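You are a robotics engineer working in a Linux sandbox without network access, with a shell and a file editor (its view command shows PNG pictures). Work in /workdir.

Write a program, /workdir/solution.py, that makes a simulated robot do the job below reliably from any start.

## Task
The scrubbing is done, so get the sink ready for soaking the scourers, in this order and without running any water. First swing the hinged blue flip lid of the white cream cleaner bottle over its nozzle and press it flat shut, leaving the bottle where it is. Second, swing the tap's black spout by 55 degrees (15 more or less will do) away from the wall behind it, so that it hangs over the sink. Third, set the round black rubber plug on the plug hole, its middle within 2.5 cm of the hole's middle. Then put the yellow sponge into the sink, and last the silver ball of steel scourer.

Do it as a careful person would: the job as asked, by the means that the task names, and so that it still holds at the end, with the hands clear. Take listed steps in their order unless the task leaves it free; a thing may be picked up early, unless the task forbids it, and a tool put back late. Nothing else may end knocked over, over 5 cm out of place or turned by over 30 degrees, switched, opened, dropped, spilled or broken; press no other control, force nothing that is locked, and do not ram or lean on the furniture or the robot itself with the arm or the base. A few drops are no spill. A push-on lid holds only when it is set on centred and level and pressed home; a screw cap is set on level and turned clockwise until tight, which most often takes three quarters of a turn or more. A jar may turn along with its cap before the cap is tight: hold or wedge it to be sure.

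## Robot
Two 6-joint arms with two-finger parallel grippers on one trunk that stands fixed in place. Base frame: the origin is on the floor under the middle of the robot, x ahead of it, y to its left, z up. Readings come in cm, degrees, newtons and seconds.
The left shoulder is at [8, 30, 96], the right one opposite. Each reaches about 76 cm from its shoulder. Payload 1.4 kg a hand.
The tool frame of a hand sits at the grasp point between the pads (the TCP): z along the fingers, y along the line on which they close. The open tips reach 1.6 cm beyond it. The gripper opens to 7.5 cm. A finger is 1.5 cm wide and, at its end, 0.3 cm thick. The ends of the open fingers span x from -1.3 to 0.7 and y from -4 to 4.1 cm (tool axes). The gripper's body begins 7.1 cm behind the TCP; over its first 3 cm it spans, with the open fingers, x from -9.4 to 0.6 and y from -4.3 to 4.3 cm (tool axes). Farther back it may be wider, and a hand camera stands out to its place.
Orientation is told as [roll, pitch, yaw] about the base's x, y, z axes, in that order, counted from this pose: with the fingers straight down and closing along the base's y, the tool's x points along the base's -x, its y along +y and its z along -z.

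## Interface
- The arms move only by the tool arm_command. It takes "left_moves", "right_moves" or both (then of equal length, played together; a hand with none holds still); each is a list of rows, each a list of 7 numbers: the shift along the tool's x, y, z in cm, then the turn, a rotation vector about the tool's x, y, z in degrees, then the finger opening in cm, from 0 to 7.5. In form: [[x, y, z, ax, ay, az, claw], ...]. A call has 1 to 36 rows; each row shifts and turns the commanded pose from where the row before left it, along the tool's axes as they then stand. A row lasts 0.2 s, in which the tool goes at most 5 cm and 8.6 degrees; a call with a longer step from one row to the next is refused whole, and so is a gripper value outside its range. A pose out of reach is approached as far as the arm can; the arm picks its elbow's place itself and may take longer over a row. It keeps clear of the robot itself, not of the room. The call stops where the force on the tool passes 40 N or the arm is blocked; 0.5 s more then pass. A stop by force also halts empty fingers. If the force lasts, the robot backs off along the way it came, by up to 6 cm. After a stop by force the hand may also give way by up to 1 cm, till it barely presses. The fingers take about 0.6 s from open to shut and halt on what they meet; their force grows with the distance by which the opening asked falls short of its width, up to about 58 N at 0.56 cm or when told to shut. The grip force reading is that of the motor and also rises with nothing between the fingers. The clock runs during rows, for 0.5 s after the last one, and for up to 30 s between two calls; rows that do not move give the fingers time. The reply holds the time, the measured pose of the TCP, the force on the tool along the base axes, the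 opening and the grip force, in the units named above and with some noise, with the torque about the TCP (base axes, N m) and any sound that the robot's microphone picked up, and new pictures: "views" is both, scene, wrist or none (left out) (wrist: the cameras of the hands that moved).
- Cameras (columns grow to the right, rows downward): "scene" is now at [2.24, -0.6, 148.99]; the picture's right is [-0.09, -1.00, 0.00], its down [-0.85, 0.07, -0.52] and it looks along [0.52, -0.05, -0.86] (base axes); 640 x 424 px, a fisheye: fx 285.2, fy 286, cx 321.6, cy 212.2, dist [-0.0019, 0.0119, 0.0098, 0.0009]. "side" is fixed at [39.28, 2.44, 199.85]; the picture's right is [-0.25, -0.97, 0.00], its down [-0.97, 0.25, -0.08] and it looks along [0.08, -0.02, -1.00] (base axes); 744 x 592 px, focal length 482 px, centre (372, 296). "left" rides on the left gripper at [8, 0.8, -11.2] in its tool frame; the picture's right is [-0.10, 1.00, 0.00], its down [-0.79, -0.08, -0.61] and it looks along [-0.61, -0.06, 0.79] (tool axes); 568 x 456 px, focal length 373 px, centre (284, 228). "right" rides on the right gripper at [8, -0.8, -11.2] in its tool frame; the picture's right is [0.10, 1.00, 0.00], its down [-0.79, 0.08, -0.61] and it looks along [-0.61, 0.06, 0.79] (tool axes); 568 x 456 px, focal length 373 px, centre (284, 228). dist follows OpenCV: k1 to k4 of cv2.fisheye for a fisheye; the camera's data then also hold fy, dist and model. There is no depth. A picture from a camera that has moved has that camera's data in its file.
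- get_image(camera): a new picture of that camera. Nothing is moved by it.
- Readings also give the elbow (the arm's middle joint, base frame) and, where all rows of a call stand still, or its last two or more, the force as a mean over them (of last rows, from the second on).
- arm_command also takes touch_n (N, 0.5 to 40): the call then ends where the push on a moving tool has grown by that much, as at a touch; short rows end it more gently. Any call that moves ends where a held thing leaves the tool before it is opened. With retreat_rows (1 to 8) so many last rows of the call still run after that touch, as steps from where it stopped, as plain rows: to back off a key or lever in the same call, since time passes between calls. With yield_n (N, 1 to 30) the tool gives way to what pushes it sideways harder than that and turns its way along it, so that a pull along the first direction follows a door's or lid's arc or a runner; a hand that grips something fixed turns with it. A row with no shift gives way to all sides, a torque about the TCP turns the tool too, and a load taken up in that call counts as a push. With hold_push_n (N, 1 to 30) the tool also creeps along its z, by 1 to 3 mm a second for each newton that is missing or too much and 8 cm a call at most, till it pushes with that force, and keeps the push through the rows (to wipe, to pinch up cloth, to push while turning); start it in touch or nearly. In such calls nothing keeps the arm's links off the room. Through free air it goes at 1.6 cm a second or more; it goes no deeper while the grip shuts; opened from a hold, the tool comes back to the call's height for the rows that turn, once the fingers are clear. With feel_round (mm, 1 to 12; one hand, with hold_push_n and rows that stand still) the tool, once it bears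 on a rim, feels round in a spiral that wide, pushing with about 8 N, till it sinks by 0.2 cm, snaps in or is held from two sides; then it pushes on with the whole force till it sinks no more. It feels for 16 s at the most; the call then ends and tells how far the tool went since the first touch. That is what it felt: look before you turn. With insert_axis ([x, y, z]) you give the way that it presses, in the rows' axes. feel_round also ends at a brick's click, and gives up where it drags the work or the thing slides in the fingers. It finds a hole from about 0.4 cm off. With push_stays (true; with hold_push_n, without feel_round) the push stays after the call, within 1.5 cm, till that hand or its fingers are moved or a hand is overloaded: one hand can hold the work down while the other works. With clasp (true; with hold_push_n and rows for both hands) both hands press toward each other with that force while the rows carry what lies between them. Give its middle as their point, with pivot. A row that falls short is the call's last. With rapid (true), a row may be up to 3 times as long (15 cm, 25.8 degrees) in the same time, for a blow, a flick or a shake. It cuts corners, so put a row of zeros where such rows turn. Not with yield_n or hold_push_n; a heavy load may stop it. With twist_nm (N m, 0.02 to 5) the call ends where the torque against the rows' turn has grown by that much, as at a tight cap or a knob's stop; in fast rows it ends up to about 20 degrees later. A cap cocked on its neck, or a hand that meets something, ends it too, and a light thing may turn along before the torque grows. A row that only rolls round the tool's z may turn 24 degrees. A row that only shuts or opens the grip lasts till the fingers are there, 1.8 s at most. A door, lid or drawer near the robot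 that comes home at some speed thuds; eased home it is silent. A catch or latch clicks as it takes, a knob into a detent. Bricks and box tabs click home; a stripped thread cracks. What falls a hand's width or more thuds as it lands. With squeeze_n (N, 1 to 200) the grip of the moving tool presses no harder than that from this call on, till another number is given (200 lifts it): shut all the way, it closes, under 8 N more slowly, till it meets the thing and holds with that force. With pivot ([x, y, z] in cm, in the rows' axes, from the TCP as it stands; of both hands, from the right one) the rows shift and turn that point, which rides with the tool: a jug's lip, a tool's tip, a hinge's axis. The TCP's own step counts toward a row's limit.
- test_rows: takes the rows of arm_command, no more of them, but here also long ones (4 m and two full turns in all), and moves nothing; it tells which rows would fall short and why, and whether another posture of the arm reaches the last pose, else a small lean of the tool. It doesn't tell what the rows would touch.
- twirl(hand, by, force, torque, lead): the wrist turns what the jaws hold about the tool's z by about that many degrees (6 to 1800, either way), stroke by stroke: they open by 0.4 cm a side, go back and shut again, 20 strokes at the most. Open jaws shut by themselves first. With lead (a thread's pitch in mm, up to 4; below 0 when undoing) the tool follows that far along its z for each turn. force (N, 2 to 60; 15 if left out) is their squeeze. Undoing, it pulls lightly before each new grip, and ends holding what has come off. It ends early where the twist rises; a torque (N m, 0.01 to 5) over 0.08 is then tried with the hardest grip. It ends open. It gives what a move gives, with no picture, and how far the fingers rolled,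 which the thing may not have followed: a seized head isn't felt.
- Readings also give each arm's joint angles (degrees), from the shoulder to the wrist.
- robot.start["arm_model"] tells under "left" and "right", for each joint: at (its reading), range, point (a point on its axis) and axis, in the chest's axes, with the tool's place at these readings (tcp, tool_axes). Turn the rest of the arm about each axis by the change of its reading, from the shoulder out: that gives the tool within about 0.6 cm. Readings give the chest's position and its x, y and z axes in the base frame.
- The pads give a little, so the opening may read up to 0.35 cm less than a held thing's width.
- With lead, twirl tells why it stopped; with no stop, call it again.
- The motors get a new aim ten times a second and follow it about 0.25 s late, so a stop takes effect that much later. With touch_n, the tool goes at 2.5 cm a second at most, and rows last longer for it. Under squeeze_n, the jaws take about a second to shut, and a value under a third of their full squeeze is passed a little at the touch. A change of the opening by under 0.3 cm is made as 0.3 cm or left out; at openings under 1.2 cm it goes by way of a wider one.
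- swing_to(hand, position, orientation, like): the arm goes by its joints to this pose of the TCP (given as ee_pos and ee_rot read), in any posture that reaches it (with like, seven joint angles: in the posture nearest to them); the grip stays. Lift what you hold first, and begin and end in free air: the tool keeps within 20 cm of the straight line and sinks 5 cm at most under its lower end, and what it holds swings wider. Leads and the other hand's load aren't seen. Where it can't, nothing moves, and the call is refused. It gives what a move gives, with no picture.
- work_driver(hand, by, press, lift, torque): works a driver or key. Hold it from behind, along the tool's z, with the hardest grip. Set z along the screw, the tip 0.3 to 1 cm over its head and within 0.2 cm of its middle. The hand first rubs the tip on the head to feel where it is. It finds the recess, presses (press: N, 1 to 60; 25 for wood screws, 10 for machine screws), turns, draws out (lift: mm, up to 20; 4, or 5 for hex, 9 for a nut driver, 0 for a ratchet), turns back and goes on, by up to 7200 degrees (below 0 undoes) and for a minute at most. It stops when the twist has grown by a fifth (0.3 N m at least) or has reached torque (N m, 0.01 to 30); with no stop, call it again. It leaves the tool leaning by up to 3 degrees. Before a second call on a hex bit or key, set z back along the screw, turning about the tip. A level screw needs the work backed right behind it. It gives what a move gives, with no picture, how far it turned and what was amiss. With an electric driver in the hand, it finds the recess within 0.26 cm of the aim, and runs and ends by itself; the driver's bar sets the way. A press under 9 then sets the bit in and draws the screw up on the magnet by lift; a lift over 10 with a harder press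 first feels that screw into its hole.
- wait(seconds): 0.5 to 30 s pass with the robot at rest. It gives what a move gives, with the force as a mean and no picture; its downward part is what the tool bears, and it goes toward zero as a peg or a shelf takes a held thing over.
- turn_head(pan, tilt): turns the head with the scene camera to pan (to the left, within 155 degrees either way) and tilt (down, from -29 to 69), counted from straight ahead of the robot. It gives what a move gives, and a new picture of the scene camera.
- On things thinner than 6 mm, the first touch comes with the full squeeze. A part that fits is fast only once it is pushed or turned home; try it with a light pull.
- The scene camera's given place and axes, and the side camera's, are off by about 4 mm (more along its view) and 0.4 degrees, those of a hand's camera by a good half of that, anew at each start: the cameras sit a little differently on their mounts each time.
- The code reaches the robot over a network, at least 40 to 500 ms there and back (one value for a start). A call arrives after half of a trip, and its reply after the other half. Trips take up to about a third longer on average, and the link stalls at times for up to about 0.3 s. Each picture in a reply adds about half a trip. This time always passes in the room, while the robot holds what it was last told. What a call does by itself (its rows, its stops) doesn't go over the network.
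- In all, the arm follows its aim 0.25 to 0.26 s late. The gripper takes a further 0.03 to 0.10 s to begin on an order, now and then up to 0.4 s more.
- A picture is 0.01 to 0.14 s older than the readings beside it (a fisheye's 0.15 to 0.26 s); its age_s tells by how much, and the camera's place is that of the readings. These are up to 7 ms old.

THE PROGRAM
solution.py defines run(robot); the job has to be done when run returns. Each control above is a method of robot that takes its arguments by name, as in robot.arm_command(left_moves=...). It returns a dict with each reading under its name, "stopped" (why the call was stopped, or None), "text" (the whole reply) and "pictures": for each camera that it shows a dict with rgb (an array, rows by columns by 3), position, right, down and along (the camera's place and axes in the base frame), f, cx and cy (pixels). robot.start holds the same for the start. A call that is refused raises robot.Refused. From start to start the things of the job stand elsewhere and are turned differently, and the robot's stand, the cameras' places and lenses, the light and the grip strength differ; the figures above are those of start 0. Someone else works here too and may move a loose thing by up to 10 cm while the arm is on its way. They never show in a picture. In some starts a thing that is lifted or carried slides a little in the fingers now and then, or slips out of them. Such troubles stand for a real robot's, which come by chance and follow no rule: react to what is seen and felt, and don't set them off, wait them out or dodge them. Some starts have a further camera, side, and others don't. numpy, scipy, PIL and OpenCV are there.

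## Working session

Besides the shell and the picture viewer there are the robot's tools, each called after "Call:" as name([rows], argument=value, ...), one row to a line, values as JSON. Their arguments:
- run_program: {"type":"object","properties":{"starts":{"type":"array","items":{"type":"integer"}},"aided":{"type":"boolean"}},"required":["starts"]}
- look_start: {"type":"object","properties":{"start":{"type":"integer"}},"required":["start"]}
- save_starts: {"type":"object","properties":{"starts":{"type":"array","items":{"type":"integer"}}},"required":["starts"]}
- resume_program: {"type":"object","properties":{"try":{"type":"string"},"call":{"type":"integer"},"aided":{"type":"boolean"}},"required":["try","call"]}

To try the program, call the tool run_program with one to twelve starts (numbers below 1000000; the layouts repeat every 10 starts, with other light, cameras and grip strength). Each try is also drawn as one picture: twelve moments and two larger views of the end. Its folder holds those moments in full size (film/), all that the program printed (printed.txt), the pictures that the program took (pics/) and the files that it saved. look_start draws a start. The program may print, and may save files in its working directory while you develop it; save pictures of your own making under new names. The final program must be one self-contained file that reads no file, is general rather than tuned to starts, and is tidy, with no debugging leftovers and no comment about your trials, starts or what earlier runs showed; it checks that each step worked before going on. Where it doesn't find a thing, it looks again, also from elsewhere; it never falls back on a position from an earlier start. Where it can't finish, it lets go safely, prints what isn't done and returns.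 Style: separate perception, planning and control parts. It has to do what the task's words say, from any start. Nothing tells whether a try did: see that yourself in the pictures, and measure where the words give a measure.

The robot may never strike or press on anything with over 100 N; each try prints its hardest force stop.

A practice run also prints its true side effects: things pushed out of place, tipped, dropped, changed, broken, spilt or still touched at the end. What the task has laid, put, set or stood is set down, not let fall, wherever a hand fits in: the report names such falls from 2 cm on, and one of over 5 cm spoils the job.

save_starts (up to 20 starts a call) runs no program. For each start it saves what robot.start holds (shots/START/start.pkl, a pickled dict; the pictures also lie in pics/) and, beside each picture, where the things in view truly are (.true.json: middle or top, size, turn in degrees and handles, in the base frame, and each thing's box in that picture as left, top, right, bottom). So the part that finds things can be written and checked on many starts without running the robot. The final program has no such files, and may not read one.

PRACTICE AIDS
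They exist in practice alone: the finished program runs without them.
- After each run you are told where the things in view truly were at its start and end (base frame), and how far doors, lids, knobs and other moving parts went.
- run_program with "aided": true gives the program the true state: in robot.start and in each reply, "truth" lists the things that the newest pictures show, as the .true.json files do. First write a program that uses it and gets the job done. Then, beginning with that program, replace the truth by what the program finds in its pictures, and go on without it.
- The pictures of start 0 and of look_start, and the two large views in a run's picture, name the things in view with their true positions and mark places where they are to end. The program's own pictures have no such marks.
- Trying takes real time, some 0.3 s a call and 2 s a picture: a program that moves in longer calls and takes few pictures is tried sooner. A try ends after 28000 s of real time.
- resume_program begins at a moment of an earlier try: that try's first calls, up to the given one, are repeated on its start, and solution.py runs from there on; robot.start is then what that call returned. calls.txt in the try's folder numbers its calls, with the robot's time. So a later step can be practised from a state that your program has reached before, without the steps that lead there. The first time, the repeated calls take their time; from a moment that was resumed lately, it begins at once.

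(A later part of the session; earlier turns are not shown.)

```bash
cd /workdir && cat src/30_perception.py
```

```text
# ======================================================================================
# Perception: each finder lays a model over a picture and looks for the place where it fits best
# ======================================================================================

def search(score, guess, spans, steps, rounds=7, cloud=160):
    """The best parameters near a guess, and their score: first a grid, then a shrinking cloud."""
    ticks = [g + np.arange(-(span // step), span // step + 1) * step for g, span, step in zip(guess, spans, steps)]
    tried = np.stack(np.meshgrid(*ticks), axis=-1).reshape(-1, len(guess))
    scores = np.concatenate([score(part) for part in np.array_split(tried, 1 + len(tried) // 4000)])
    middle, spread = tried[np.argmax(scores)], np.diag(np.square(steps, dtype=float))
    random = np.random.default_rng(0)
    for _ in range(rounds):
        tried = np.vstack([middle, random.multivariate_normal(middle, spread, cloud)])
        elite = tried[np.argsort(score(tried))[-cloud // 7:]]
        spread = (elite - middle).T @ (elite - middle) / len(elite) + 0.1 * spread
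        middle = elite.mean(axis=0)
    return middle, float(score(middle[None])[0])


def leaning(offsets, leans):
    """Offsets, tipped by small angles about x and y: the hand is never quite as level as it reads."""
    turns = np.radians(np.pad(leans, ((0, 0), (0, 1))))
    return offsets + np.cross(turns[:, None], offsets)


def lean_cost(leans):
    return np.sum((leans / 40.0) ** 2, axis=-1)


def brightness(camera, blur=0.8):
    return np.log(cv2.GaussianBlur(camera.rgb.mean(axis=2), (0, 0), blur) + 12.0)


def blueness(camera):
    """From -1 to 1: how much each pixel looks like the cap's blue plastic."""
    red, _, blue = np.moveaxis(cv2.GaussianBlur(camera.rgb, (0, 0), 0.6), -1, 0)
    return np.clip(((blue - red) / (blue + red + 25.0) - 0.19) / 0.06, -1.0, 1.0)


def sponginess(camera):
    """From -1 to 1: how much each pixel looks like the yellow sponge, and not the green cloth."""
    rgb = cv2.GaussianBlur(camera.rgb, (0, 0), 0.8) + 4.0
    red, yellow = np.log(rgb[..., 0] / rgb[..., 1]), np.log(rgb[..., 1] / rgb[..., 2])
    grey = (rgb.min(axis=2) > 40) & (rgb.max(axis=2) < 245) & (np.abs(yellow) < 0.35)
    if grey.any():
        red, yellow = red - np.median(red[grey]), yellow - np.median(yellow[grey])
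    vivid = (yellow > 0.5) & (rgb[..., 1] > 40)
    greenest = np.percentile(red[vivid], 15) if vivid.any() else 0.0
    limit = greenest + 0.08 if greenest < -0.1 else -0.15
    return np.clip(np.minimum.reduce([(red - limit) / 0.03, (0.2 - red) / 0.03, (yellow - 0.38) / 0.1]), -1, 1)


def coolness(camera):
    """Higher where the colour is bluer; the steel of the sink is a warm grey."""
    rgb = cv2.GaussianBlur(camera.rgb, (0, 0), 1.2) + 10.0
    return np.log(rgb[..., 2] / rgb[..., 0]) / 0.08


def roughness(camera, grain):
    """How much the picture varies in all directions at once, at about this many pixels."""
    image = brightness(camera, grain / 2)
    dx, dy = (cv2.Sobel(image, cv2.CV_32F, *order) * grain / 8 for order in ((1, 0), (0, 1)))
    xx, xy, yy = (cv2.GaussianBlur(v, (0, 0), 1.5 * grain) for v in (dx * dx, dx * dy, dy * dy))
    return 0.5 * np.log(np.maximum((xx + yy) / 2 - np.hypot((xx - yy) / 2, xy), 0.0) + 1e-5)


def seen_mean(camera, pixels, values):
    """The mean over the last axis of those values whose pixels are in sight."""
    seen = camera.sees(pixels)
    return np.sum(values * seen, axis=-1) / np.maximum(seen.sum(axis=-1), 0.6 * seen.shape[-1])


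def mean_at(camera, image, points):
    pixels = camera.project(points)
    return np.sum(sample(image, pixels), axis=-1) / pixels.shape[-2]


def across_rim(camera, image, rims, width):
    """The pixels of closed rims, and how much the image rises outward across them."""
    pixels = camera.project(rims)
    along = np.roll(pixels, -1, axis=-2) - np.roll(pixels, 1, axis=-2)
    out = along[..., ::-1] * [1, -1] / (np.linalg.norm(along, axis=-1, keepdims=True) + 1e-9)
    out *= width * np.sign(np.sum(out * (pixels - pixels.mean(axis=-2, keepdims=True)), (-2, -1), keepdims=True))
    return pixels, sample(image, pixels + out) - sample(image, pixels - out)


def ball_rims(camera, middles, scale=1.0, count=40):
    """The outline of the scourer, a flattened ball, as the camera sees it at each place."""
    radii = scale * np.array([SCOURER_RADIUS, SCOURER_RADIUS, SCOURER_SEEN_HEIGHT / 2])
    eye = (camera.position - middles) / radii
    far = np.linalg.norm(eye, axis=-1, keepdims=True)
    side = np.cross(eye, UP + [1e-3, 0, 0])
    side /= np.linalg.norm(side, axis=-1, keepdims=True)
    ring = circle(1.0, 0.0, count)[:, :2] @ np.stack([side, np.cross(eye / far, side)], axis=-2)
    size = np.sqrt(np.maximum(1 - 1 / far ** 2, 0.0))
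    return middles[:, None] + radii * ((eye / far ** 2)[:, None] + size[:, None] * ring)


class Silhouette:
    """Scores filled outlines by the evidence that they cover."""

    def __init__(self, camera, evidence, middle, radius):
        self.camera = camera
        pixel, reach = camera.project(middle), radius * camera.pixels_per_cm(middle)
        self.corner = np.clip(pixel - reach, 0, np.array(camera.shape[::-1]) - 2).astype(int)
        end = np.maximum(pixel + reach, self.corner + 2).astype(int)
        window = np.s_[self.corner[1]:end[1], self.corner[0]:end[0]]
        self.zoom = max(1, round(12 / camera.pixels_per_cm(middle)))
        self.evidence = cv2.resize(np.float32(evidence * ~camera.hidden)[window], None, fx=self.zoom, fy=self.zoom)

    def _mask(self, patches):
        mask = np.zeros(self.evidence.shape, np.uint8)
        for patch in patches:
            pixels = np.clip((self.camera.project(patch) - self.corner + 0.5) * self.zoom - 0.5, -2000, 2000)
            for polygon in np.round(pixels * 16).astype(np.int32).reshape(-1, *pixels.shape[-2:]):
                cv2.fillPoly(mask, [polygon], 1, shift=4)
        return mask

    def score(self, patches):
        """The share of the evidence that is covered, less what is covered and speaks against it."""
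        mask = self._mask(patches)
        return cv2.mean(self.evidence, mask)[0] * cv2.countNonZero(mask) / (self.total + 1.0)

    @cached_property
    def total(self):
        return float(np.maximum(self.evidence, 0).sum())

    def agreement(self, patches):
        """From -1 to 1: the mean evidence under what is in sight of the outline."""
        return cv2.mean(self.evidence, self._mask(patches) & (self.evidence != 0))[0]


def walls(camera, bottom, top):
    """The side faces, between two rings of points, that are turned toward the camera."""
    faces = np.stack([bottom, top, np.roll(top, -1, axis=0), np.roll(bottom, -1, axis=0)], axis=1)
    outward = np.cross(faces[:, 3] - faces[:, 0], faces[:, 1] - faces[:, 0])
    return faces[np.sum(outward * (camera.position - faces[:, 0]), axis=-1) > 0]


def fit_fingers(camera, pose, gap):
    """How far a hand's camera sits from where it is told to be, in the tool frame, or None."""
    axes, image = tool_axes(pose), brightness(camera)
    share = np.linspace(0.0, len(FINGER_OUTLINE) - 1.0, 30)
    outline = np.stack([np.interp(share, np.arange(len(FINGER_OUTLINE)), v) for v in FINGER_OUTLINE.T], axis=-1)
    fingers = (outline + [0, gap / 2, 0]) * np.array([[[1, -1, 1]], [[1, 1, 1]]])

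    def score(shifts, width):
        pixels, rise = across_rim(camera, image, pose[:3] + (fingers - shifts[:, None, None]) @ axes.T, width)
        return np.tanh(rise[..., 1:-1]).mean(axis=(1, 2))

    shift, _ = search(partial(score, width=4.0), np.zeros(3), [0.9] * 3, [0.15] * 3, rounds=2)
    shift, quality = search(partial(score, width=1.2), shift, [0] * 3, [0.08] * 3)
    return shift if quality > 0.3 else None


def finger_mask(camera, pose, gap):
    """The pixels that a hand's own fingers and body cover."""
    outline = np.vstack([FINGER_OUTLINE, [(1.0, 3.0, -5.5), (1.0, 3.0, -7.0), (-4.5, 0.0, -6.0)]]) + [0, gap / 2, 0]
    body = np.array([(1.2, -9, -5.4), (1.2, 9, -5.4), (1.2, 9, -10.5), (1.2, -9, -10.5)])
    mask = np.zeros(camera.shape, np.uint8)
    for points in (outline, outline * [1, -1, 1], body):
        cv2.fillPoly(mask, [np.int32(camera.project(pose[:3] + points @ tool_axes(pose).T))], 1)
    return cv2.dilate(mask, np.ones((9, 9), np.uint8)) > 0


def sphere_mask(camera, centres, radii):
    mask = np.zeros(camera.shape, np.uint8)
    for centre, radius in zip(centres, radii):
        cv2.circle(mask, np.int32(camera.project(centre)), int(radius * camera.pixels_per_cm(centre)), 1, -1)
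    return mask > 0


def find_unit(camera):
    """The sink unit, by the dark inside of its bowl's rim and by its spout; or None."""
    image = brightness(camera, 1.2)
    grid = np.stack(np.meshgrid(np.arange(-25, 25, 0.1), np.arange(-25, 25, 0.1), [COUNTER_Z - 0.4]), axis=-1)
    rim = grid[np.abs(Kitchen(np.zeros(3), 0.0).past_rim(grid)) < 0.05]
    rim = rim[np.argsort(bearing(rim))][::len(rim) // 44]

    def score(tried, width):
        rims = rim @ turn_z(tried[:, 2]).transpose(0, 2, 1) + tried[:, None] * [1, 1, 0]
        pixels, rise = across_rim(camera, image, rims, width)
        return seen_mean(camera, pixels, np.tanh(rise / 0.3))

    best, _ = search(partial(score, width=5.0), [58.0, -12.0, 0.0], [24, 42, 30], [1.5, 1.5, 6], rounds=2)
    best, quality = search(partial(score, width=2.5), best, [0, 0, 0], [0.6, 0.6, 2])
    kitchen = Kitchen(np.array([*best[:2], DRAIN_Z]), best[2])
    kitchen.spout = find_spout(camera, kitchen)
    return kitchen if quality > 0.4 and kitchen.spout else None


def find_spout(camera, kitchen):
    """The spout, by its dark arch in front of the tiles; or None."""
    image = brightness(camera)
    line = Spout(np.zeros(3), 0.0).line(19)
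    line = np.vstack([np.linspace(line[0], line[1], 6)[1:-1], line[1:-1], line[-1:] + UP])

    def score(tried):
        pixels = camera.project(line @ turn_z(tried[:, 2]).transpose(0, 2, 1) + tried[:, None] * [1, 1, 0])
        along = np.gradient(pixels, axis=1)
        side = along[..., ::-1] * [1, -1] / (np.linalg.norm(along, axis=-1, keepdims=True) + 1e-9)
        flanks = [sample(image, pixels + s * side) for s in (-6.0, -2.5, 2.5, 6.0)]
        ridge = np.minimum(flanks[0], flanks[3]) - (flanks[1] + flanks[2] + sample(image, pixels)) / 3
        return seen_mean(camera, pixels, np.tanh(ridge / 1.2))

    tap = kitchen.from_unit(TAP_AT)
    best, quality = search(score, [*tap[:2], kitchen.yaw - 150.0], [4, 4, 70], [1.0, 0.8, 3.5])
    return Spout(np.array([*best[:2], 0.0]), best[2]) if quality > 0.35 else None


def fit_nozzle(camera, spout):
    """The middle of the nozzle as a hand's camera has it, or None."""
    image, middle = brightness(camera), spout.nozzle(np.mean(NOZZLE_Z))
    side = heading(bearing(middle - camera.position) + 90.0)
    half = (NOZZLE_Z[1] - NOZZLE_Z[0]) / 2

    def band(radius, low, high):
        edge = np.linspace(low, high, 10)[:, None] * UP
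        return np.vstack([edge + radius * side, edge[::-1] - radius * side])

    def score(tried, width):
        def rise(offsets):
            pixels, values = across_rim(camera, image, tried[:, None, :3] + leaning(offsets, tried[:, 3:]), width)
            return pixels, np.tanh(values / 0.5)

        mouth, tube = rise(circle(NOZZLE_RADIUS - 0.1, -half, 20)), rise(band(SPOUT_RADIUS, half + 0.5, half + 3.5))
        pixels, sleeve = rise(band(NOZZLE_RADIUS, 0.5 - half, half - 1.0))
        collar = [mean_at(camera, image, tried[:, None, :3] + leaning(circle(0.3, z, 4), tried[:, 3:]))
                  for z in (half - 0.2, half + 1.8)]
        return (seen_mean(camera, *mouth) + seen_mean(camera, *tube) + seen_mean(camera, pixels, np.abs(sleeve))
                + 0.3 * np.tanh(collar[0] - collar[1])) / 3.3 - lean_cost(tried[:, 3:])

    best, _ = search(partial(score, width=7.0), [*middle, 0, 0], [3.5, 3.5, 2.5, 0, 0], [0.5, 0.35, 0.5, 2, 2], 4)
    best, quality = search(partial(score, width=2.0), best, [0] * 5, [0.3, 0.15, 0.2, 1.5, 1.5])
    return best[:3] if quality > 0.35 else None


def cap_patches(camera, bottle, lean=(0.0, 0.0)):
    """The blue faces of the cap and its lid."""
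    ring = circle(CAP_RADIUS, 0.0, 20)
    level = ring @ turn_z(bottle.yaw).T
    across = ring[:, 1:2] * heading(bottle.yaw + 90.0)
    lid = [bottle.on_lid(HINGE_OUT - ring[:, :1], out, bottle.angle) + across - bottle.top
           for out in (0.0, LID_THICKNESS)]
    low, high, inner, outer = bottle.top + leaning(
        np.vstack([level - CAP_HEIGHT * UP, level, *lid]), np.array([lean])).reshape(4, -1, 3)
    return [walls(camera, low, high), walls(camera, inner, outer), inner, outer,
            *([high] if camera.position[2] > bottle.top[2] else [])]


def find_bottle(camera, kitchen):
    """The cleaner, by its blue cap over a white shoulder and a blue label; or None."""
    blue, image = blueness(camera), brightness(camera)
    white = np.clip((image - np.median(image[image > 3.0])) / 0.2, -1, 1) - np.maximum(blue, 0)

    def score(tried):
        tops = np.pad(tried, ((0, 0), (0, 1)), constant_values=CAP_Z)[:, None]
        near = heading(bearing(camera.position - tops))
        return (mean_at(camera, blue, tops + circle(1.6, 0.0, 8)) + mean_at(camera, blue, tops + 2 * near - UP) / 2
                + mean_at(camera, white, tops + 2.3 * near + circle(1.0, -4.0, 6))
                + mean_at(camera, blue, tops + 2.3 * near + circle(1.2, -10.5, 6)) / 2) / 3

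    place, quality = search(score, kitchen.from_unit([-2.0, 22.0, 0.0])[:2], [26, 46], [0.6, 0.6], rounds=2)
    if quality < 0.5:
        return None
    top = np.array([*place, CAP_Z])
    if kitchen.bottle is not None and kitchen.bottle.angle < OPEN_LID:
        return replace(kitchen.bottle, top=top)         # the hinge's side only shows while the lid is wide open
    silhouette = Silhouette(camera, blue, top + UP, 6.0)

    def bottle(v):
        return Bottle(np.array([*v[:2], CAP_Z]), wrap(v[2]), OPEN_LID)

    return bottle(search(lambda tried: np.array([silhouette.score(cap_patches(camera, bottle(v))) for v in tried]),
                         [*place, 0], [0, 0, 180], [0.3, 0.3, 10], rounds=5, cloud=50)[0])


def fit_bottle(camera, bottle):
    """The cap and the lid's angle as a hand's camera has them, or None."""
    blue = blueness(camera)
    silhouette = Silhouette(camera, blue, bottle.top, 8.0)

    def patches(v):
        return cap_patches(camera, Bottle(v[:3], v[3], max(v[4], 0.0)), v[5:])

    def score(tried):
        return (np.array([silhouette.score(patches(v)) for v in tried])
                - lean_cost(tried[:, 5:]) - ((tried[:, 3] - bottle.yaw) / 100) ** 2)

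    ring = circle(CAP_RADIUS - 0.3, -CAP_HEIGHT / 2, 16)
    ring = ring[ring @ (camera.position - bottle.top) > 0]
    lids = [bottle.on_lid(np.array([[1.2], [2.2], [3.2]]), LID_THICKNESS / 2, angle) - bottle.top
            for angle in range(0, 141, 20)]
    neck = 1.8 * heading(bearing(camera.position - bottle.top) + np.array([-50, 0, 50])) - (CAP_HEIGHT + 0.9) * UP

    def rough_score(tops):
        at = partial(mean_at, camera, blue)
        return (2 * at(tops[:, None] + ring) + np.max([at(tops[:, None] + lid) for lid in lids], axis=0)
                - at(tops[:, None] + neck) - np.sum((tops - bottle.top) ** 2, axis=1) / 50)

    top, _ = search(rough_score, bottle.top, [3] * 3, [0.3] * 3, rounds=2)
    best, _ = search(score, [*top, bottle.yaw, 75, 0, 0], [0, 0, 0, 0, 75, 0, 0],
                     [0.4, 0.4, 0.3, 6, 7.5, 2, 2], rounds=12, cloud=100)
    return Bottle(best[:3], best[3], max(best[4], 0.0)) if silhouette.agreement(patches(best)) > 0.6 else None


def resting_places(camera, kitchen):
    """The points of the unit's top and of the bowl's floor that this camera has in plain sight."""
    grid = np.stack(np.meshgrid(*(np.arange(low + 2, high - 3, 0.6) for low, high in (UNIT_X, UNIT_Y)), [0.0]), axis=-1)
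    places = kitchen.from_unit(grid.reshape(-1, 3))
    top, floor = (places[kitchen.past_rim(places) > 0] + COUNTER_Z * UP,
                  places[kitchen.past_rim(places) < -3] + FLOOR_Z * UP)
    past_near_rim = kitchen.past_rim(camera.on_level(camera.project(floor), COUNTER_Z)) < 0
    places = np.vstack([top, floor[past_near_rim]])
    bodies = [(np.linspace(a, b, 6), np.full(6, radius)) for a, b, radius in kitchen.capsules(tuple(SIZES))]
    behind = sphere_mask(camera, *map(np.concatenate, zip(*bodies)))
    pixels = camera.project(places + 1.5 * UP)
    return places[camera.sees(pixels) & (sample(behind.astype(np.float32), pixels) < 0.5)]


def plug_score(camera, image, tried, width):
    """A dark disc with a sharp rim, and a bright knob over its middle."""
    def at(offsets):
        return tried[:, None, :3] + leaning(offsets, tried[:, 3:])

    pixels, rise = across_rim(camera, image, at(circle(PLUG_RADIUS, 0.3, 36)), width)
    inner = np.median(sample(image, camera.project(at(circle(PLUG_RADIUS - 0.7, 0.4, 12)))), axis=-1)
    knob = mean_at(camera, image, at(circle(KNOB_RADIUS / 2, PLUG_HEIGHT - 0.3, 6)))
    return (0.75 * seen_mean(camera, pixels, np.tanh(rise / 0.5)) + 0.25 * np.tanh(knob - inner)
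            - lean_cost(tried[:, 3:]))


def scourer_score(camera, cues, tried):
    """A patch that is rougher and of a cooler grey than its surroundings."""
    middles = tried + SCOURER_HEIGHT / 2 * UP
    inner = camera.project(np.concatenate([ball_rims(camera, middles, s, 12) for s in (0.35, 0.6, 0.85)], axis=1))
    outer = camera.project(ball_rims(camera, middles, 1.25, 20))
    return sum(np.tanh(np.percentile(sample(cue, inner), 30, axis=-1) - np.median(sample(cue, outer), axis=-1))
               for cue in cues) / len(cues)


def find_plug(camera, kitchen):
    places = resting_places(camera, kitchen)
    tried = np.pad(places, ((0, 0), (0, 2)))
    scores = plug_score(camera, brightness(camera), tried, 2.0)
    return Thing("plug", places[np.argmax(scores)]) if scores.max() > 0.55 else None


def find_scourer(camera, kitchen):
    places = resting_places(camera, kitchen)
    places = places[np.linalg.norm(places - kitchen.drain, axis=1) > DRAIN_RADIUS + 1]
    rgb, image = cv2.GaussianBlur(camera.rgb, (0, 0), 1.0) + 10, brightness(camera, 1.0)
    vivid = np.clip(np.log(rgb.max(axis=2) / rgb.min(axis=2)) - 0.3, 0.0, 0.5)
    dark = np.clip(np.median(image[image > 3.0]) - image - 0.5, 0.0, 0.5)
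    scores = scourer_score(camera, (roughness(camera, 1.2) / 1.5, coolness(camera)), places)
    scores -= 3 * mean_at(camera, vivid + dark, places[:, None] + circle(2.0, 2.0, 12))
    return Thing("scourer", places[np.argmax(scores)]) if scores.max() > 0.45 else None


def sponge_patches(camera, sponge, lean=(0.0, 0.0)):
    outline = np.pad(SPONGE_OUTLINE, ((0, 0), (0, 1)))
    outline = (outline[::-1] * [1, -1, 1] if sponge.flipped else outline) @ turn_z(sponge.yaw).T
    bottom, top = sponge.base + leaning(
        np.vstack([outline, outline + SPONGE_HEIGHT * UP]), np.array([lean])).reshape(2, -1, 3)
    return [walls(camera, bottom, top), top]


def find_sponge(camera, kitchen):
    yellow, places = sponginess(camera), resting_places(camera, kitchen)
    base = places[np.argmax(mean_at(camera, yellow, places[:, None] + np.vstack(
        [circle(radius, SPONGE_HEIGHT, 10) for radius in (1.5, 3.5, 4.5)])))]
    silhouette = Silhouette(camera, yellow, base, 11.0)
    fits = []
    for flipped in (False, True):
        def sponge(v):
            return Thing("sponge", np.array([*v[:2], base[2] + 0.4]), wrap(v[2]), flipped)

        best, score = search(lambda tried: np.array([silhouette.score(sponge_patches(camera, sponge(v))) for v in tried]),
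                             [*base[:2], 0], [0.8, 0.8, 180], [0.8, 0.8, 12], rounds=5, cloud=50)
        fits.append((score, sponge(best)))
    score, found = max(fits, key=lambda fit: fit[0])
    return found if score > 0.4 and silhouette.agreement(sponge_patches(camera, found)) > 0.4 else None


def fit_plug(camera, plug, span):
    """First by its darkness; then by the rubber's own shade, which tells it from its shadow."""
    image, cool = brightness(camera, 1.0), coolness(camera)
    best, _ = search(partial(plug_score, camera, image, width=7.0), [*plug.base, 0, 0],
                     [span, span, min(span, 1.8), 0, 0], [0.3, 0.3, 0.45, 2, 2], rounds=3)
    rubber = camera.project(best[:3] + circle(PLUG_RADIUS - 1.1, DISC_HEIGHT, 24))
    unlike = np.tanh(np.hypot((image - np.median(sample(image, rubber))) / 0.45,
                              (cool - np.median(sample(cool, rubber))) / 2.5))
    disc, knob = circle(PLUG_RADIUS, 0.0, 48), circle(KNOB_RADIUS, PLUG_HEIGHT - KNOB_HEIGHT, 16)
    away = heading(bearing(best[:3] - camera.position))
    for ring, height in ((disc, DISC_HEIGHT), (knob, KNOB_HEIGHT)):
        ring[ring @ away > 0, 2] += height

    def score(tried, width):
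        rims = [tried[:, None, :3] + leaning(ring, tried[:, 3:]) for ring in (disc, knob)]
        pixels, rise = across_rim(camera, image, rims[1], width)
        return (seen_mean(camera, *across_rim(camera, unlike, rims[0], width))
                - 0.25 * seen_mean(camera, pixels, np.tanh(rise / 0.5)) - lean_cost(tried[:, 3:]))

    best, _ = search(partial(score, width=3.0), [*best[:3], 0, 0], [1.6, 1.6, 1.6, 0, 0], [0.16, 0.16, 0.2, 2, 2], 4)
    best, quality = search(partial(score, width=2.0), best, [0] * 5, [0.1, 0.1, 0.1, 1.5, 1.5])
    stem = np.array([(PLUG_HEIGHT - KNOB_HEIGHT) * UP])
    return Thing("plug", best[:3] + (leaning(stem, best[None, 3:]) - stem)[0, 0]) if quality > 0.35 else None


def fit_scourer(camera, scourer, span):
    image, cool = brightness(camera, 1.0), coolness(camera)
    patch = partial(scourer_score, camera, (roughness(camera, 2.5) / 1.5, cool))

    def score(tried):
        rims = ball_rims(camera, tried + SCOURER_HEIGHT / 2 * UP, count=64)
        pixels, rise = across_rim(camera, image, rims, 2.0)
        edge = np.tanh(np.abs(rise) / 0.3) - np.tanh(2 * across_rim(camera, cool, rims, 3.0)[1])
        return seen_mean(camera, pixels, edge) + 0.5 * patch(tried)

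    best, _ = search(patch, scourer.base, [span, span, min(span, 1.5)], [0.5, 0.5, 0.5], rounds=3)
    best, quality = search(score, best, [0.8, 0.8, 1.0], [0.16, 0.16, 0.25])
    return Thing("scourer", best) if quality > 0.7 else None


def fit_sponge(camera, sponge, span):
    yellow = sponginess(camera)
    silhouette = Silhouette(camera, yellow, sponge.base, 10.0 + span)

    def score(tried):
        return np.array([silhouette.score(sponge_patches(camera, replace(sponge, base=v[:3], yaw=v[3]), v[4:]))
                         for v in tried]) - lean_cost(tried[:, 4:]) / 4

    best, quality = search(score, [*sponge.base, sponge.yaw, 0, 0], [span, span, 0, 0, 0, 0],
                           [0.7, 0.7, 0.6, 4, 2, 2], rounds=14, cloud=100)
    return replace(sponge, base=best[:3], yaw=best[3], lean=best[4:]) if quality > 0.6 else None


def fit_drain(camera, drain):
    """The middle of the plug hole's chrome ring as a hand's camera has it, or None."""
    rough, image = roughness(camera, 2.0), brightness(camera)

    def strainer(tried):
        return (mean_at(camera, rough, tried[:, None, :3] + np.vstack([circle(r, -0.3, 10) for r in (0.8, 1.8)]))
                - mean_at(camera, rough, tried[:, None, :3] + circle(DRAIN_RADIUS + 1.0, 0.0, 16)))

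    def score(tried):
        rims = tried[:, None, :3] + leaning(circle(DRAIN_RADIUS, 0.0, 48), tried[:, 3:])
        pixels, rise = across_rim(camera, image, rims, 1.5)
        return seen_mean(camera, pixels, np.tanh(np.abs(rise) / 0.15)) + 0.2 * strainer(tried) - lean_cost(tried[:, 3:])

    best, quality = search(strainer, drain, [5, 5, 0], [0.4, 0.4, 0.01], rounds=2)
    best, _ = search(score, [*best, 0, 0], [1.5, 1.0, 1.6, 0, 0], [0.12, 0.12, 0.2, 2, 2])
    return best[:3] if quality > 0.7 else None


FINDERS = {"plug": find_plug, "sponge": find_sponge, "scourer": find_scourer}
FITTERS = {"plug": fit_plug, "sponge": fit_sponge, "scourer": fit_scourer}
```

```bash
cd /workdir && cat src/40_planning.py
```

```text
# ======================================================================================
# Planning
# ======================================================================================

WANTED_GAP = 3.5                        # room between the arm and anything else, where it can be had
LEAST_SLACK = 0.9                       # reach that is kept in hand for corrections
FULL_OPENING = 7.5
LIFT = 4.0                              # a thing is raised and lowered straight over this height


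class ArmModel:
    """Closed-form kinematics of one arm, and the spheres that cover it."""

    def __init__(self, description, chest, side):
        points = np.array(description["point"]) + chest
        axes = np.array(description["tool_axes"])
        wrist = points[6] + axes[2] * ((points[5] - points[6]) @ axes[2])
        self.side = side
        self.foot = points[0] * [1, 1, 0]
        self.shoulder = np.array([apart(points[1], points[0]), points[1][2]])
        self.upper = np.linalg.norm(points[3] - points[1])
        self.fore = np.linalg.norm(points[4] - points[3])
        self.link = np.linalg.norm(wrist - points[4])
        self.wrist_in_tool = axes @ (wrist - chest - description["tcp"])
        self.ranges = np.delete(description["range"], 2, axis=0)
        bend = np.arccos((points[3] - points[1]) @ (points[4] - points[3]) / (self.upper * self.fore))
        self.crank = description["at"][3] - np.degrees(bend)

    def facing(self, point):
        return float(bearing(np.asarray(point)[:3] - self.foot))

    def chain(self, poses):
        """The joints' angles; a point on the axis and the axis of the first four; the reach to spare."""
        axes = tool_axes(poses)
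        wrist = poses[..., :3] + axes @ self.wrist_in_tool
        swing = bearing(wrist - self.foot)
        out, across = heading(swing), heading(swing + 90.0)
        fingers = axes[..., 2]
        pitch = np.arctan2(np.sum(fingers * out, -1), fingers[..., 2]) % (2 * np.pi)
        link = np.sin(pitch)[..., None] * out + np.cos(pitch)[..., None] * UP
        shoulder, end = self.foot + self.shoulder[0] * out + self.shoulder[1] * UP, wrist - self.link * link
        span = np.linalg.norm(end - shoulder, axis=-1)

        def corner(a, b, opposite):
            return np.arccos(np.clip((a ** 2 + b ** 2 - opposite ** 2) / (2 * a * b), -1, 1))

        lean = np.arctan2(np.sum((end - shoulder) * out, -1), (end - shoulder)[..., 2])
        lean -= corner(self.upper, span, self.fore)
        bend = np.pi - corner(self.upper, self.fore, span) + np.radians(self.crank)
        nod = np.pi / 2 + np.arcsin(np.clip(np.sum(fingers * across, -1), -1, 1))
        roll = np.pi - np.arccos(np.clip(np.sum(np.cross(link, across) * axes[..., 0], -1), -1, 1))
        angles = np.degrees(np.stack([np.radians(swing), lean, bend, pitch - lean - bend, nod, roll], axis=-1))
        elbow = shoulder + self.upper * (np.sin(lean)[..., None] * out + np.cos(lean)[..., None] * UP)
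        return (angles, np.stack([self.foot + 0 * end, shoulder, elbow, end], axis=-2),
                np.stack([UP + 0 * end, across, across, across], axis=-2), self.upper + self.fore - span)

    def slack(self, poses):
        """How far the arm is from full stretch in cm, or from a joint's end in steps of 5 degrees."""
        angles, _, _, spare = self.chain(poses)
        margins = np.minimum(angles - self.ranges[:, 0], self.ranges[:, 1] - angles)
        return np.minimum(spare, margins[..., 1:].min(axis=-1) / 5.0)

    def cover(self, poses, opening, load):
        """Spheres over hand, arm and load (x, y, z, radius in the tool frame)."""
        rows = [(*self.wrist_in_tool, 4.0), (-4.4, 0, -12.5, 3.6), (2.0, 0, -14, 1.2), (5.0, 0, -13, 1.2),
                (8.6, 0.8 if self.side == "left" else -0.8, -12, 2.0), *load]
        for s in (-1, 1):
            y = s * opening / 2
            rows += [(-0.3, y + 0.2 * s, 0.9, 0.6), (-0.8, y + 0.5 * s, -2, 1.3),
                     (-1.4, y + 1.1 * s, -5, 1.9), (-4.6, y + 1.1 * s, -5.8, 1.9), (-7.8, y + 1.1 * s, -7.0, 2.1),
                     (-2.0, 2.3 * s, -9, 2.7), (-7.0, 2.3 * s, -9, 2.7)]
        rows = np.array(rows, dtype=float)
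        hand = poses[..., None, :3] + np.einsum("...ij,kj->...ki", tool_axes(poses), rows[:, :3])
        _, joints, axes, _ = self.chain(poses)
        elbow, end, wrist, across = joints[..., 2:3, :], joints[..., 3:, :], hand[..., :1, :], axes[..., 3:, :]
        share = np.linspace(0.0, 1.0, 6)[:, None]
        forearm = elbow + share * (end - elbow) + np.cross(end - elbow, across) / self.fore * np.array(
            [[0.5], [3.5], [3.5], [2.7], [1.5], [0.0]])
        motor = wrist + np.cross(wrist - end, across) / self.link * np.array([[4.0], [7.3]])
        radii = np.concatenate([rows[:, 3], [6.0, 5.0, 4.5, 4.2, 4.5, 4.8], [4.2, 4.5]])
        return np.concatenate([hand, forearm, motor], axis=-2), radii


def free_space(kitchen, points, ignore=()):
    """The distance from points to the nearest obstacle."""
    x, y, z = np.moveaxis(kitchen.to_unit(points), -1, 0)
    top = COUNTER_Z + np.clip(y - UNIT_Y[1], 0.0, 2.0)
    q = np.stack([kitchen.past_rim(points) + BOWL_FILLET, FLOOR_Z + BOWL_FILLET - z], axis=-1)
    cavity = BOWL_FILLET - np.linalg.norm(np.maximum(q, 0), axis=-1) - np.minimum(q.max(-1), 0)
    room = np.minimum.reduce([np.maximum.reduce([z - top, UNIT_X[0] - x, cavity]),
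                              UNIT_X[1] - x, y - SIDE_WALL_Y])
    for a, b, radius in kitchen.capsules(ignore):
        share = np.clip((points - a) @ (b - a) / ((b - a) @ (b - a)), 0.0, 1.0)
        room = np.minimum(room, np.linalg.norm(points - a - share[..., None] * (b - a), axis=-1) - radius)
    return room


def hazard(arm, kitchen, poses, opening, ignore=(), load=()):
    """A cost for each pose: it grows as room or reach runs out, and is endless where they do."""
    (centres, radii), slack = arm.cover(poses, opening, load), arm.slack(poses)
    gaps = free_space(kitchen, centres, ignore) - radii
    cost = np.sum(np.maximum(WANTED_GAP - gaps, 0.0) ** 2, axis=-1) / 4
    cost += 3 * np.maximum(2.2 - slack, 0.0) ** 2
    return np.where((gaps.min(-1) < -0.3) | (slack < LEAST_SLACK), np.inf, cost)


def plan_way(arm, kitchen, start, goal, opening, load=(), ignore=()):
    """The poses of the cheapest clear way to the goal, or None."""
    nodes = [start, goal]
    for end, (back, up, lean) in product((start, goal), (
            (0, 4, 0), (0, 9, 8), (0, 16, 22), (6, 1, 0), (12, 3, 0), (8, 9, 0), (4, 15, 0))):
        nodes.append(backed_off(end, back, up) + [0, 0, 0, 0, lean])
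    for radius, swing, (z, tilt) in product((27, 36, 45), (-8, 8, 24, 40, 56),
                                            ((95, 32), (102, 45), (115, 72))):
        yaw = swing if arm.side == "right" else -swing
        nodes.append(pose_at(arm.foot + radius * heading(yaw) + z * UP, yaw, tilt))
    nodes = np.array(nodes)
    usable = np.isfinite(hazard(arm, kitchen, nodes, opening, ignore, load))
    usable[:2] = True
    nodes = nodes[usable]
    first, second = np.triu_indices(len(nodes), 1)
    length = pose_gap(nodes[first], nodes[second])
    first, second, length = (v[length < 30] for v in (first, second, length))
    share = (np.arange(10)[:, None] + 0.5) / 10
    poses = nodes[first][:, None] * (1 - share) + nodes[second][:, None] * share
    cost = hazard(arm, kitchen, poses, opening, ignore, load)
    leaving = (first == 0)[:, None] & (share.T * length[:, None] < 2.5)
    cost[leaving] = np.minimum(cost[leaving], 30.0)
    graph = np.zeros((len(nodes), len(nodes)))
    graph[first, second] = np.nan_to_num(2.0 + length * (1.0 + cost.mean(-1)), posinf=0.0)
    total, before = dijkstra(graph, directed=False, indices=0, return_predecessors=True)
    if not np.isfinite(total[1]):
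        return None
    way, node = [], 1
    while node != 0:
        way.append(nodes[node])
        node = before[node]
    return way[::-1]
```

```bash
cd /workdir && cat src/45_plans.py src/50_control.py
```

```text
def cheapest(options):
    """The plan of the (cost, plan) pair that costs least, or None if none can be done."""
    cost, plan = min(options, key=lambda option: option[0], default=(np.inf, None))
    return plan if np.isfinite(cost) else None


def rest_pose(arm):
    """Folded back and to the side, out of the head camera's view of the sink."""
    yaw = 25.0 if arm.side == "left" else -8.0
    return pose_at(arm.foot + 29 * heading(yaw) + 108 * UP, yaw, 60.0)


def plan_lookout(arm, kitchen, target):
    """A pose from which the hand's camera looks down on a point from afar, or None."""
    poses = np.array([pose_at(target, arm.facing(target) + skew, tilt)
                      for skew, tilt in product((-30, -15, 0, 15, 30), (-15, -5, 5, 15, 25))])
    poses[:, :3] += tool_axes(poses) @ [8.0, 0.0, -24.0]
    return cheapest(zip(hazard(arm, kitchen, poses, FULL_OPENING) + poses[:, 4] / 5, poses))


def lid_poses(bottle, yaw, tilt):
    """The open fingers take the lid between them; the flat inside of the far one carries it over.

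    That finger's lower edge bears on the lid well away from the hinge, where a light push turns it.
    """
    back, across = heading(bottle.yaw), heading(yaw + 90.0)
    to_tcp = 1.1 * UP - np.sign(back @ across) * FULL_OPENING / 2 * across - 0.2 * heading(yaw)
    sweep = [pose_at(bottle.on_lid(2.6, LID_THICKNESS, angle) + to_tcp, yaw, tilt)
             for angle in np.linspace(bottle.angle, 0.0, 9)]
    if bottle.angle > 70.0:
        behind = shifted(sweep[0], (2.0 + abs(back @ heading(yaw))) * back - 0.4 * UP)
    else:
        behind = shifted(sweep[0], 1.5 * back + 2.0 * UP)
    return {"view": backed_off(pose_at(bottle.top + back + 1.5 * UP, yaw, tilt), 7.5),
            "beside": backed_off(behind, 4.5), "behind": behind, "sweep": sweep,
            "clear": [shifted(sweep[-1], 3.0 * UP), backed_off(sweep[-1], 5.5, 3.0)]}


def plan_lid(arms, kitchen):
    """The arm, yaw and tilt with which to shut the lid."""
    options = []
    for arm, side, skew, tilt in product(arms, (-90, 90), range(-45, 46, 5), (75, 82, 89, 96)):
        yaw = wrap(kitchen.bottle.yaw + side + skew)
        poses = np.vstack(list(lid_poses(kitchen.bottle, yaw, tilt).values()))
        cost = hazard(arm, kitchen, poses, FULL_OPENING, ("lid",)).max() + (skew / 12) ** 2 + abs(tilt - 85) / 10
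        options.append((cost + 3 * (arm.side == "left"), (arm.side, yaw, tilt)))
    return cheapest(options)


def spout_poses(spout, swing, yaw, tilt):
    """The hand holds the nozzle and carries it round, turning half as far as the spout."""
    return [pose_at(replace(spout, yaw=spout.yaw + turn).nozzle(102.0), yaw + turn / 2, tilt)
            for turn in np.linspace(0.0, swing, 8)]


def plan_spout(arms, kitchen, swing):
    """The arm, yaw and tilt with which to swing the spout."""
    options = []
    for arm, skew, tilt in product(arms, range(-30, 31, 10), (86, 92, 98, 104)):
        yaw = arm.facing(kitchen.spout.nozzle(0.0)) + skew
        poses = spout_poses(kitchen.spout, swing, yaw, tilt)
        poses = np.array([backed_off(poses[0], 7.0), *poses, backed_off(poses[-1], 7.0)])
        cost = hazard(arm, kitchen, poses, 5.0, ("spout",)).max() + (skew / 20) ** 2 + abs(tilt - 90) / 10
        options.append((cost, (arm.side, yaw, tilt)))
    return cheapest(options)


@dataclass
class Grip:
    """For one kind of thing: the fingers' opening, their squeeze, their least gap on it, the best tilt."""
    opening: float
    squeeze: float
    least_gap: float
    tilt: float


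GRIPS = {"plug": Grip(5.0, 25, 0.5, 22), "sponge": Grip(FULL_OPENING, 14, 0.5, 38),
         "scourer": Grip(FULL_OPENING, 10, 0.8, 25)}


@dataclass
class Grasp:
    """How a thing is taken; `corner` picks one of the sponge's corners."""
    side: str
    yaw: float
    tilt: float
    corner: int = 0


class Load:
    """A thing in the hand, as it lies there at one pose."""

    def __init__(self, thing, pose):
        self.name, self.tilt = thing.name, pose[4]
        self.offset = (thing.base - pose[:3]) @ turn_z(pose[3])
        radius, height = SIZES[thing.name]
        ring = thing.base + circle(radius - height / 2, height / 2, 6)
        self.spheres = [(*centre, height / 2) for centre in (ring - pose[:3]) @ tool_axes(pose)]

    def pose_for(self, spot, yaw, tilt):
        """The hand's pose that brings the thing to rest on a spot."""
        return pose_at(spot - turn_z(yaw) @ self.offset, yaw, tilt)


def sponge_corner(sponge, corner):
    """Where a corner of the sponge is, and the heading from it into the sponge."""
    x, y, inward = SPONGE_CORNERS[corner]
    mirror = -1 if sponge.flipped else 1
    offset = leaning(np.array([[x, mirror * y, 0.0]]) @ turn_z(sponge.yaw).T, np.array([sponge.lean]))
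    return sponge.base + offset[0, 0], wrap(sponge.yaw + mirror * inward)


def grasp_pose(thing, grasp):
    """The plug is held by its knob, the scourer round its middle, the sponge by a corner."""
    if thing.name == "sponge":
        tip, inward = sponge_corner(thing, grasp.corner)
        point = tip + 2.7 * heading(inward) - 0.5 * heading(grasp.yaw) + 2.1 * UP
    else:
        point = thing.base - 0.3 * heading(grasp.yaw) + (3.2 if thing.name == "plug" else 2.5) * UP
    return pose_at(point, grasp.yaw, grasp.tilt)


def view_pose(pose):
    """From here the hand's camera has a clear sight of what the hand will have at that pose."""
    return backed_off(pose, 6.0, 0.8)


def entry_pose(pose):
    """From here the fingers slide forward round a thing, so that they can't land on top of it."""
    return shifted(pose, 0.7 * UP - 2.8 * heading(pose[3]))


def plan_grasp(arm, kitchen, thing):
    """The best grasp of a thing by this arm, or None."""
    grip, radial = GRIPS[thing.name], arm.facing(thing.base)
    if thing.name == "sponge":
        yaws = [(wrap(sponge_corner(thing, corner)[1] + skew), corner, (skew / 7) ** 2)
                for corner, skew in product(range(len(SPONGE_CORNERS)), (-14, -7, 0, 7, 14))]
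    else:
        yaws = [(radial + skew, 0, 0.0) for skew in range(-75, 76, 15)]
    options = []
    for (yaw, corner, cost), tilt in product(yaws, range(6, 64, 4)):
        grasp = Grasp(arm.side, yaw, tilt, corner)
        pose = grasp_pose(thing, grasp)
        poses = np.array([view_pose(pose), entry_pose(pose), pose, shifted(pose, LIFT * UP)])
        if arm.slack(poses).min() >= LEAST_SLACK:
            cost += hazard(arm, kitchen, poses, grip.opening, (thing.name,)).sum()
            options.append((cost + (wrap(yaw - radial) / 35) ** 2 + ((tilt - grip.tilt) / 10) ** 2, grasp))
    return cheapest(options)


def room_around(kitchen, name, spots):
    """How far a thing at each spot would be from the other loose things."""
    return np.min([np.linalg.norm(spots - other.base, axis=-1) - SIZES[name][0] - SIZES[other.name][0]
                   for other in kitchen.things.values() if other.name != name] + [np.full(len(spots), 9.0)], axis=0)


def goal_spots(kitchen, name):
    """Where a thing may end: the plug on the plug hole, the others on the bowl's floor."""
    if name == "plug":
        return kitchen.drain[None]
    spots = kitchen.from_unit([(x, y, FLOOR_Z) for x, y in product(np.arange(-7, 11, 2.0), np.arange(-9, 10, 2.0))])
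    return spots[kitchen.past_rim(spots) < -SIZES[name][0] - 3.0]


def counter_spots(kitchen, name):
    """Where a thing may be put aside: on the near part of the drainboard, which both arms reach."""
    radius = SIZES[name][0]
    spots = kitchen.from_unit([(x, y, COUNTER_Z) for x, y in product(range(-22, -5, 3), range(22, 44, 3))])
    return spots[(kitchen.past_rim(spots) > radius) & (kitchen.to_unit(spots)[:, 0] > UNIT_X[0] + radius + 2)]


def plan_place(arm, kitchen, load, spots):
    """The best of some spots and the hand's yaw and tilt for setting a load down there, or None."""
    room = room_around(kitchen, load.name, spots)
    options = [(spot, arm.facing(spot) + skew, tilt, 4 * max(3.5 - gap, 0.0) ** 2 + (skew / 30) ** 2)
               for (spot, gap), skew, tilt in product(zip(spots, room), range(-45, 46, 15), range(10, 56, 5))
               if gap > 0.5]
    if not options:
        return None
    poses = np.array([load.pose_for(*option[:3]) for option in options])
    opening = GRIPS[load.name].opening
    costs = (np.array([option[3] for option in options]) + ((poses[:, 4] - load.tilt) / 6) ** 2
             + hazard(arm, kitchen, shifted(poses, 0.3 * UP), opening, (load.name,))
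             + hazard(arm, kitchen, shifted(poses, LIFT * UP), opening, (load.name,), load.spheres)
             + hazard(arm, kitchen, np.array([view_pose(pose) for pose in poses]), opening, (load.name,)))
    return cheapest(zip(costs, (option[:3] for option in options)))


def free_drop(kitchen, load, pose):
    """How far a load is above the counter or the bowl's floor."""
    base = pose[:3] + turn_z(pose[3]) @ load.offset
    return max(base[2] - (FLOOR_Z if kitchen.past_rim(base) < 0.0 else COUNTER_Z), 0.0)


def plan_transfer(arms, kitchen, thing):
    """A grasp, and whether that hand also reaches the goal; the right hand is the nearer to the sink."""
    relay = None
    for arm in sorted(arms, key=lambda arm: arm.side != "right"):
        grasp = plan_grasp(arm, kitchen, thing)
        if grasp is None:
            continue
        load = Load(thing, grasp_pose(thing, grasp))
        if arm.side == "right" and plan_place(arm, kitchen, load, goal_spots(kitchen, thing.name)):
            return grasp, True
        if arm.side == "left" and plan_place(arm, kitchen, load, counter_spots(kitchen, thing.name)):
            relay = grasp, False
    return relay


# ======================================================================================
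# Control
# ======================================================================================

HEAD_POSES = [(-3, 50), (12, 55), (-22, 55)]        # pan, tilt
JOINT_LAG = np.array([[-0.25, -0.75, -0.5, -0.45],  # degrees by which the first four joints trail,
                      [0.25, 0.55, 0.5, 0.45]])     # going backward and going forward
EMPTY_GAP = 0.1                                     # shut fingers with nothing between them read less


class Mishap(Exception):
    """A step didn't go as planned; the message tells what was seen or felt."""


class Hand:
    """One arm: turns poses into rows, and follows the readings.

    Friction keeps each soft joint behind its aim, so the aim leads the goal, joint by joint.
    """

    def __init__(self, robot, side):
        self.robot, self.side = robot, side
        self.arm = ArmModel(robot.start["arm_model"][side], np.array(robot.start["chest position"]), side)
        self._read(robot.start)
        self._aim_at_readings()
        self.opening = min(self.gap, FULL_OPENING)
        self.camera_shift = np.zeros(3)
        self.clicked = False

    def _read(self, reply):
        rotation = Rotation.from_euler("xyz", reply[f"{self.side}_ee_rot"], degrees=True)
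        self.axes = rotation.as_matrix() @ FINGERS_DOWN
        yaw = wrap(bearing(self.axes[:, 1]) - 90.0)
        tilt = np.degrees(np.arctan2(self.axes[:, 2] @ heading(yaw), -self.axes[2, 2]))
        self.pose = pose_at(reply[f"{self.side}_ee_pos"], yaw, tilt)
        self.gap = reply[f"{self.side}_finger_gap"]

    def _aim_at_readings(self):
        self.goal, self.lead = self.pose.copy(), np.zeros(4)
        self.aim = (self.pose[:3].copy(), self.axes.copy())

    def _row_to(self, pose):
        """The row that takes the goal on to a pose."""
        angles, points, axes, _ = self.arm.chain(np.array([self.goal, pose]))
        self.lead = np.clip(self.lead + 8.0 * (angles[1] - angles[0])[:4], *JOINT_LAG)
        turns = np.radians(self.lead)[:, None] * axes[1]
        aim = (pose[:3] + np.cross(turns, pose[:3] - points[1]).sum(axis=0),
               Rotation.from_rotvec(turns.sum(axis=0)).as_matrix() @ tool_axes(pose))
        shift = (aim[0] - self.aim[0]) @ self.aim[1]
        turn = Rotation.from_matrix(self.aim[1].T @ aim[1]).as_rotvec(degrees=True)
        self.goal, self.aim = pose, aim
        return [float(v) for v in (*shift, *turn, self.opening)]

    def _play(self, poses, **options):
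        """Sends one row for each pose; gives the reason if the robot stopped early."""
        for first in range(0, len(poses), 36):
            before = self.goal, self.lead, self.aim
            rows = [self._row_to(pose) for pose in poses[first:first + 36]]
            try:
                reply = self.robot.arm_command(**{f"{self.side}_moves": rows}, **options)
            except self.robot.Refused as refusal:
                self.goal, self.lead, self.aim = before
                return str(refusal)
            self._read(reply)
            self.clicked |= "click" in reply["text"]
            if reply["stopped"] or "out of reach" in reply["text"]:
                self._aim_at_readings()
            if reply["stopped"]:
                return reply["stopped"]
        return None

    @property
    def shortfall(self):
        """From where the hand is to where it should be."""
        return self.goal[:3] - self.pose[:3]

    @property
    def holding(self):
        return self.opening == 0.0 and self.gap > EMPTY_GAP

    def follow(self, way, step=2.5):
        """Moves through poses, gently at both ends, by at most `step` cm a row."""
        corners = np.array([self.goal, *way])
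        done = np.concatenate([[0.0], np.cumsum(pose_gap(corners[:-1], corners[1:]) + 1e-6)])
        count = int(np.ceil(done[-1] / step)) + (2 if done[-1] > step else 0)
        pace = np.minimum(np.minimum(np.arange(1, count + 1), np.arange(count, 0, -1)), 2.5)
        marks = np.cumsum(pace) / pace.sum() * done[-1]
        poses = np.stack([np.interp(marks, done, column) for column in corners.T], axis=-1)
        for _ in range(5):
            stopped = self._play(poses)
            if not stopped:
                return
            if "held thing" not in stopped or not self._still_holding():
                break
            poses = poses[np.argmin(pose_gap(poses, self.pose)):]
        raise Mishap(stopped)

    def _still_holding(self):
        """A thing that only shifts in the fingers can also stop a move."""
        self._read(self.robot.wait(seconds=1.5))
        return self.holding

    def move_by(self, shift, step=1.0):
        self.follow([shifted(self.goal, shift)], step)

    def reach(self, pose, tolerance=0.2, step=0.8):
        """Moves straight to a pose, and corrects what the readings then show to be amiss."""
        self.follow([pose], step)
        for _ in range(2):
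            if np.linalg.norm(pose[:3] - self.pose[:3]) > tolerance:
                self.follow([shifted(pose, np.clip(self.shortfall, -0.6, 0.6))], step)

    def lower(self, depth):
        """Goes straight down by so much, or till the hand is held up by what lies beneath it."""
        for _ in range(int(np.ceil(depth))):
            if self.shortfall[2] < -0.8:
                break
            self.move_by(-depth / np.ceil(depth) * UP, 0.5)

    def set_fingers(self, opening, squeeze=200):
        """Opens or shuts the fingers where the hand stands, and waits till they are at rest."""
        self.opening = float(opening)
        for _ in range(4):
            gap, stopped = self.gap, self._play([self.goal] * 3, squeeze_n=squeeze)
            if not stopped and min(abs(self.gap - gap), abs(self.gap - opening)) < 0.15:
                break

    def look(self):
        """A picture of the hand's camera."""
        camera = Camera(self.robot.get_image(camera=self.side)["pictures"][self.side])
        camera.position += self.axes @ self.camera_shift
        camera.hidden = finger_mask(camera, self.pose, self.gap)
        return camera

    def calibrate(self):
        """Finds where the camera sits on the hand, from the open fingers in its picture."""
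        self.set_fingers(FULL_OPENING)
        shift = fit_fingers(self.look(), self.pose, self.gap)
        if shift is not None:
            self.camera_shift += shift
        return shift is not None


class Overview:
    """The cameras that see the whole sink: the head's, and the room's where there is one."""

    def __init__(self, robot, hands):
        self.robot, self.hands, self.head_pose = robot, hands, None

    def _take(self, name):
        camera = Camera(self.robot.get_image(camera=name)["pictures"][name])
        for hand in self.hands:
            camera.hidden |= sphere_mask(camera, *hand.arm.cover(hand.pose, hand.gap, ()))
        return camera

    def views(self):
        """Pictures, one by one, each from another place or direction."""
        for pan, tilt in HEAD_POSES:
            if self.head_pose != (pan, tilt):
                self.robot.turn_head(pan=pan, tilt=tilt)
                self.robot.wait(seconds=0.5)
                self.head_pose = (pan, tilt)
            yield self._take("scene")
        if "side" in self.robot.start["pictures"]:
            yield self._take("side")
```

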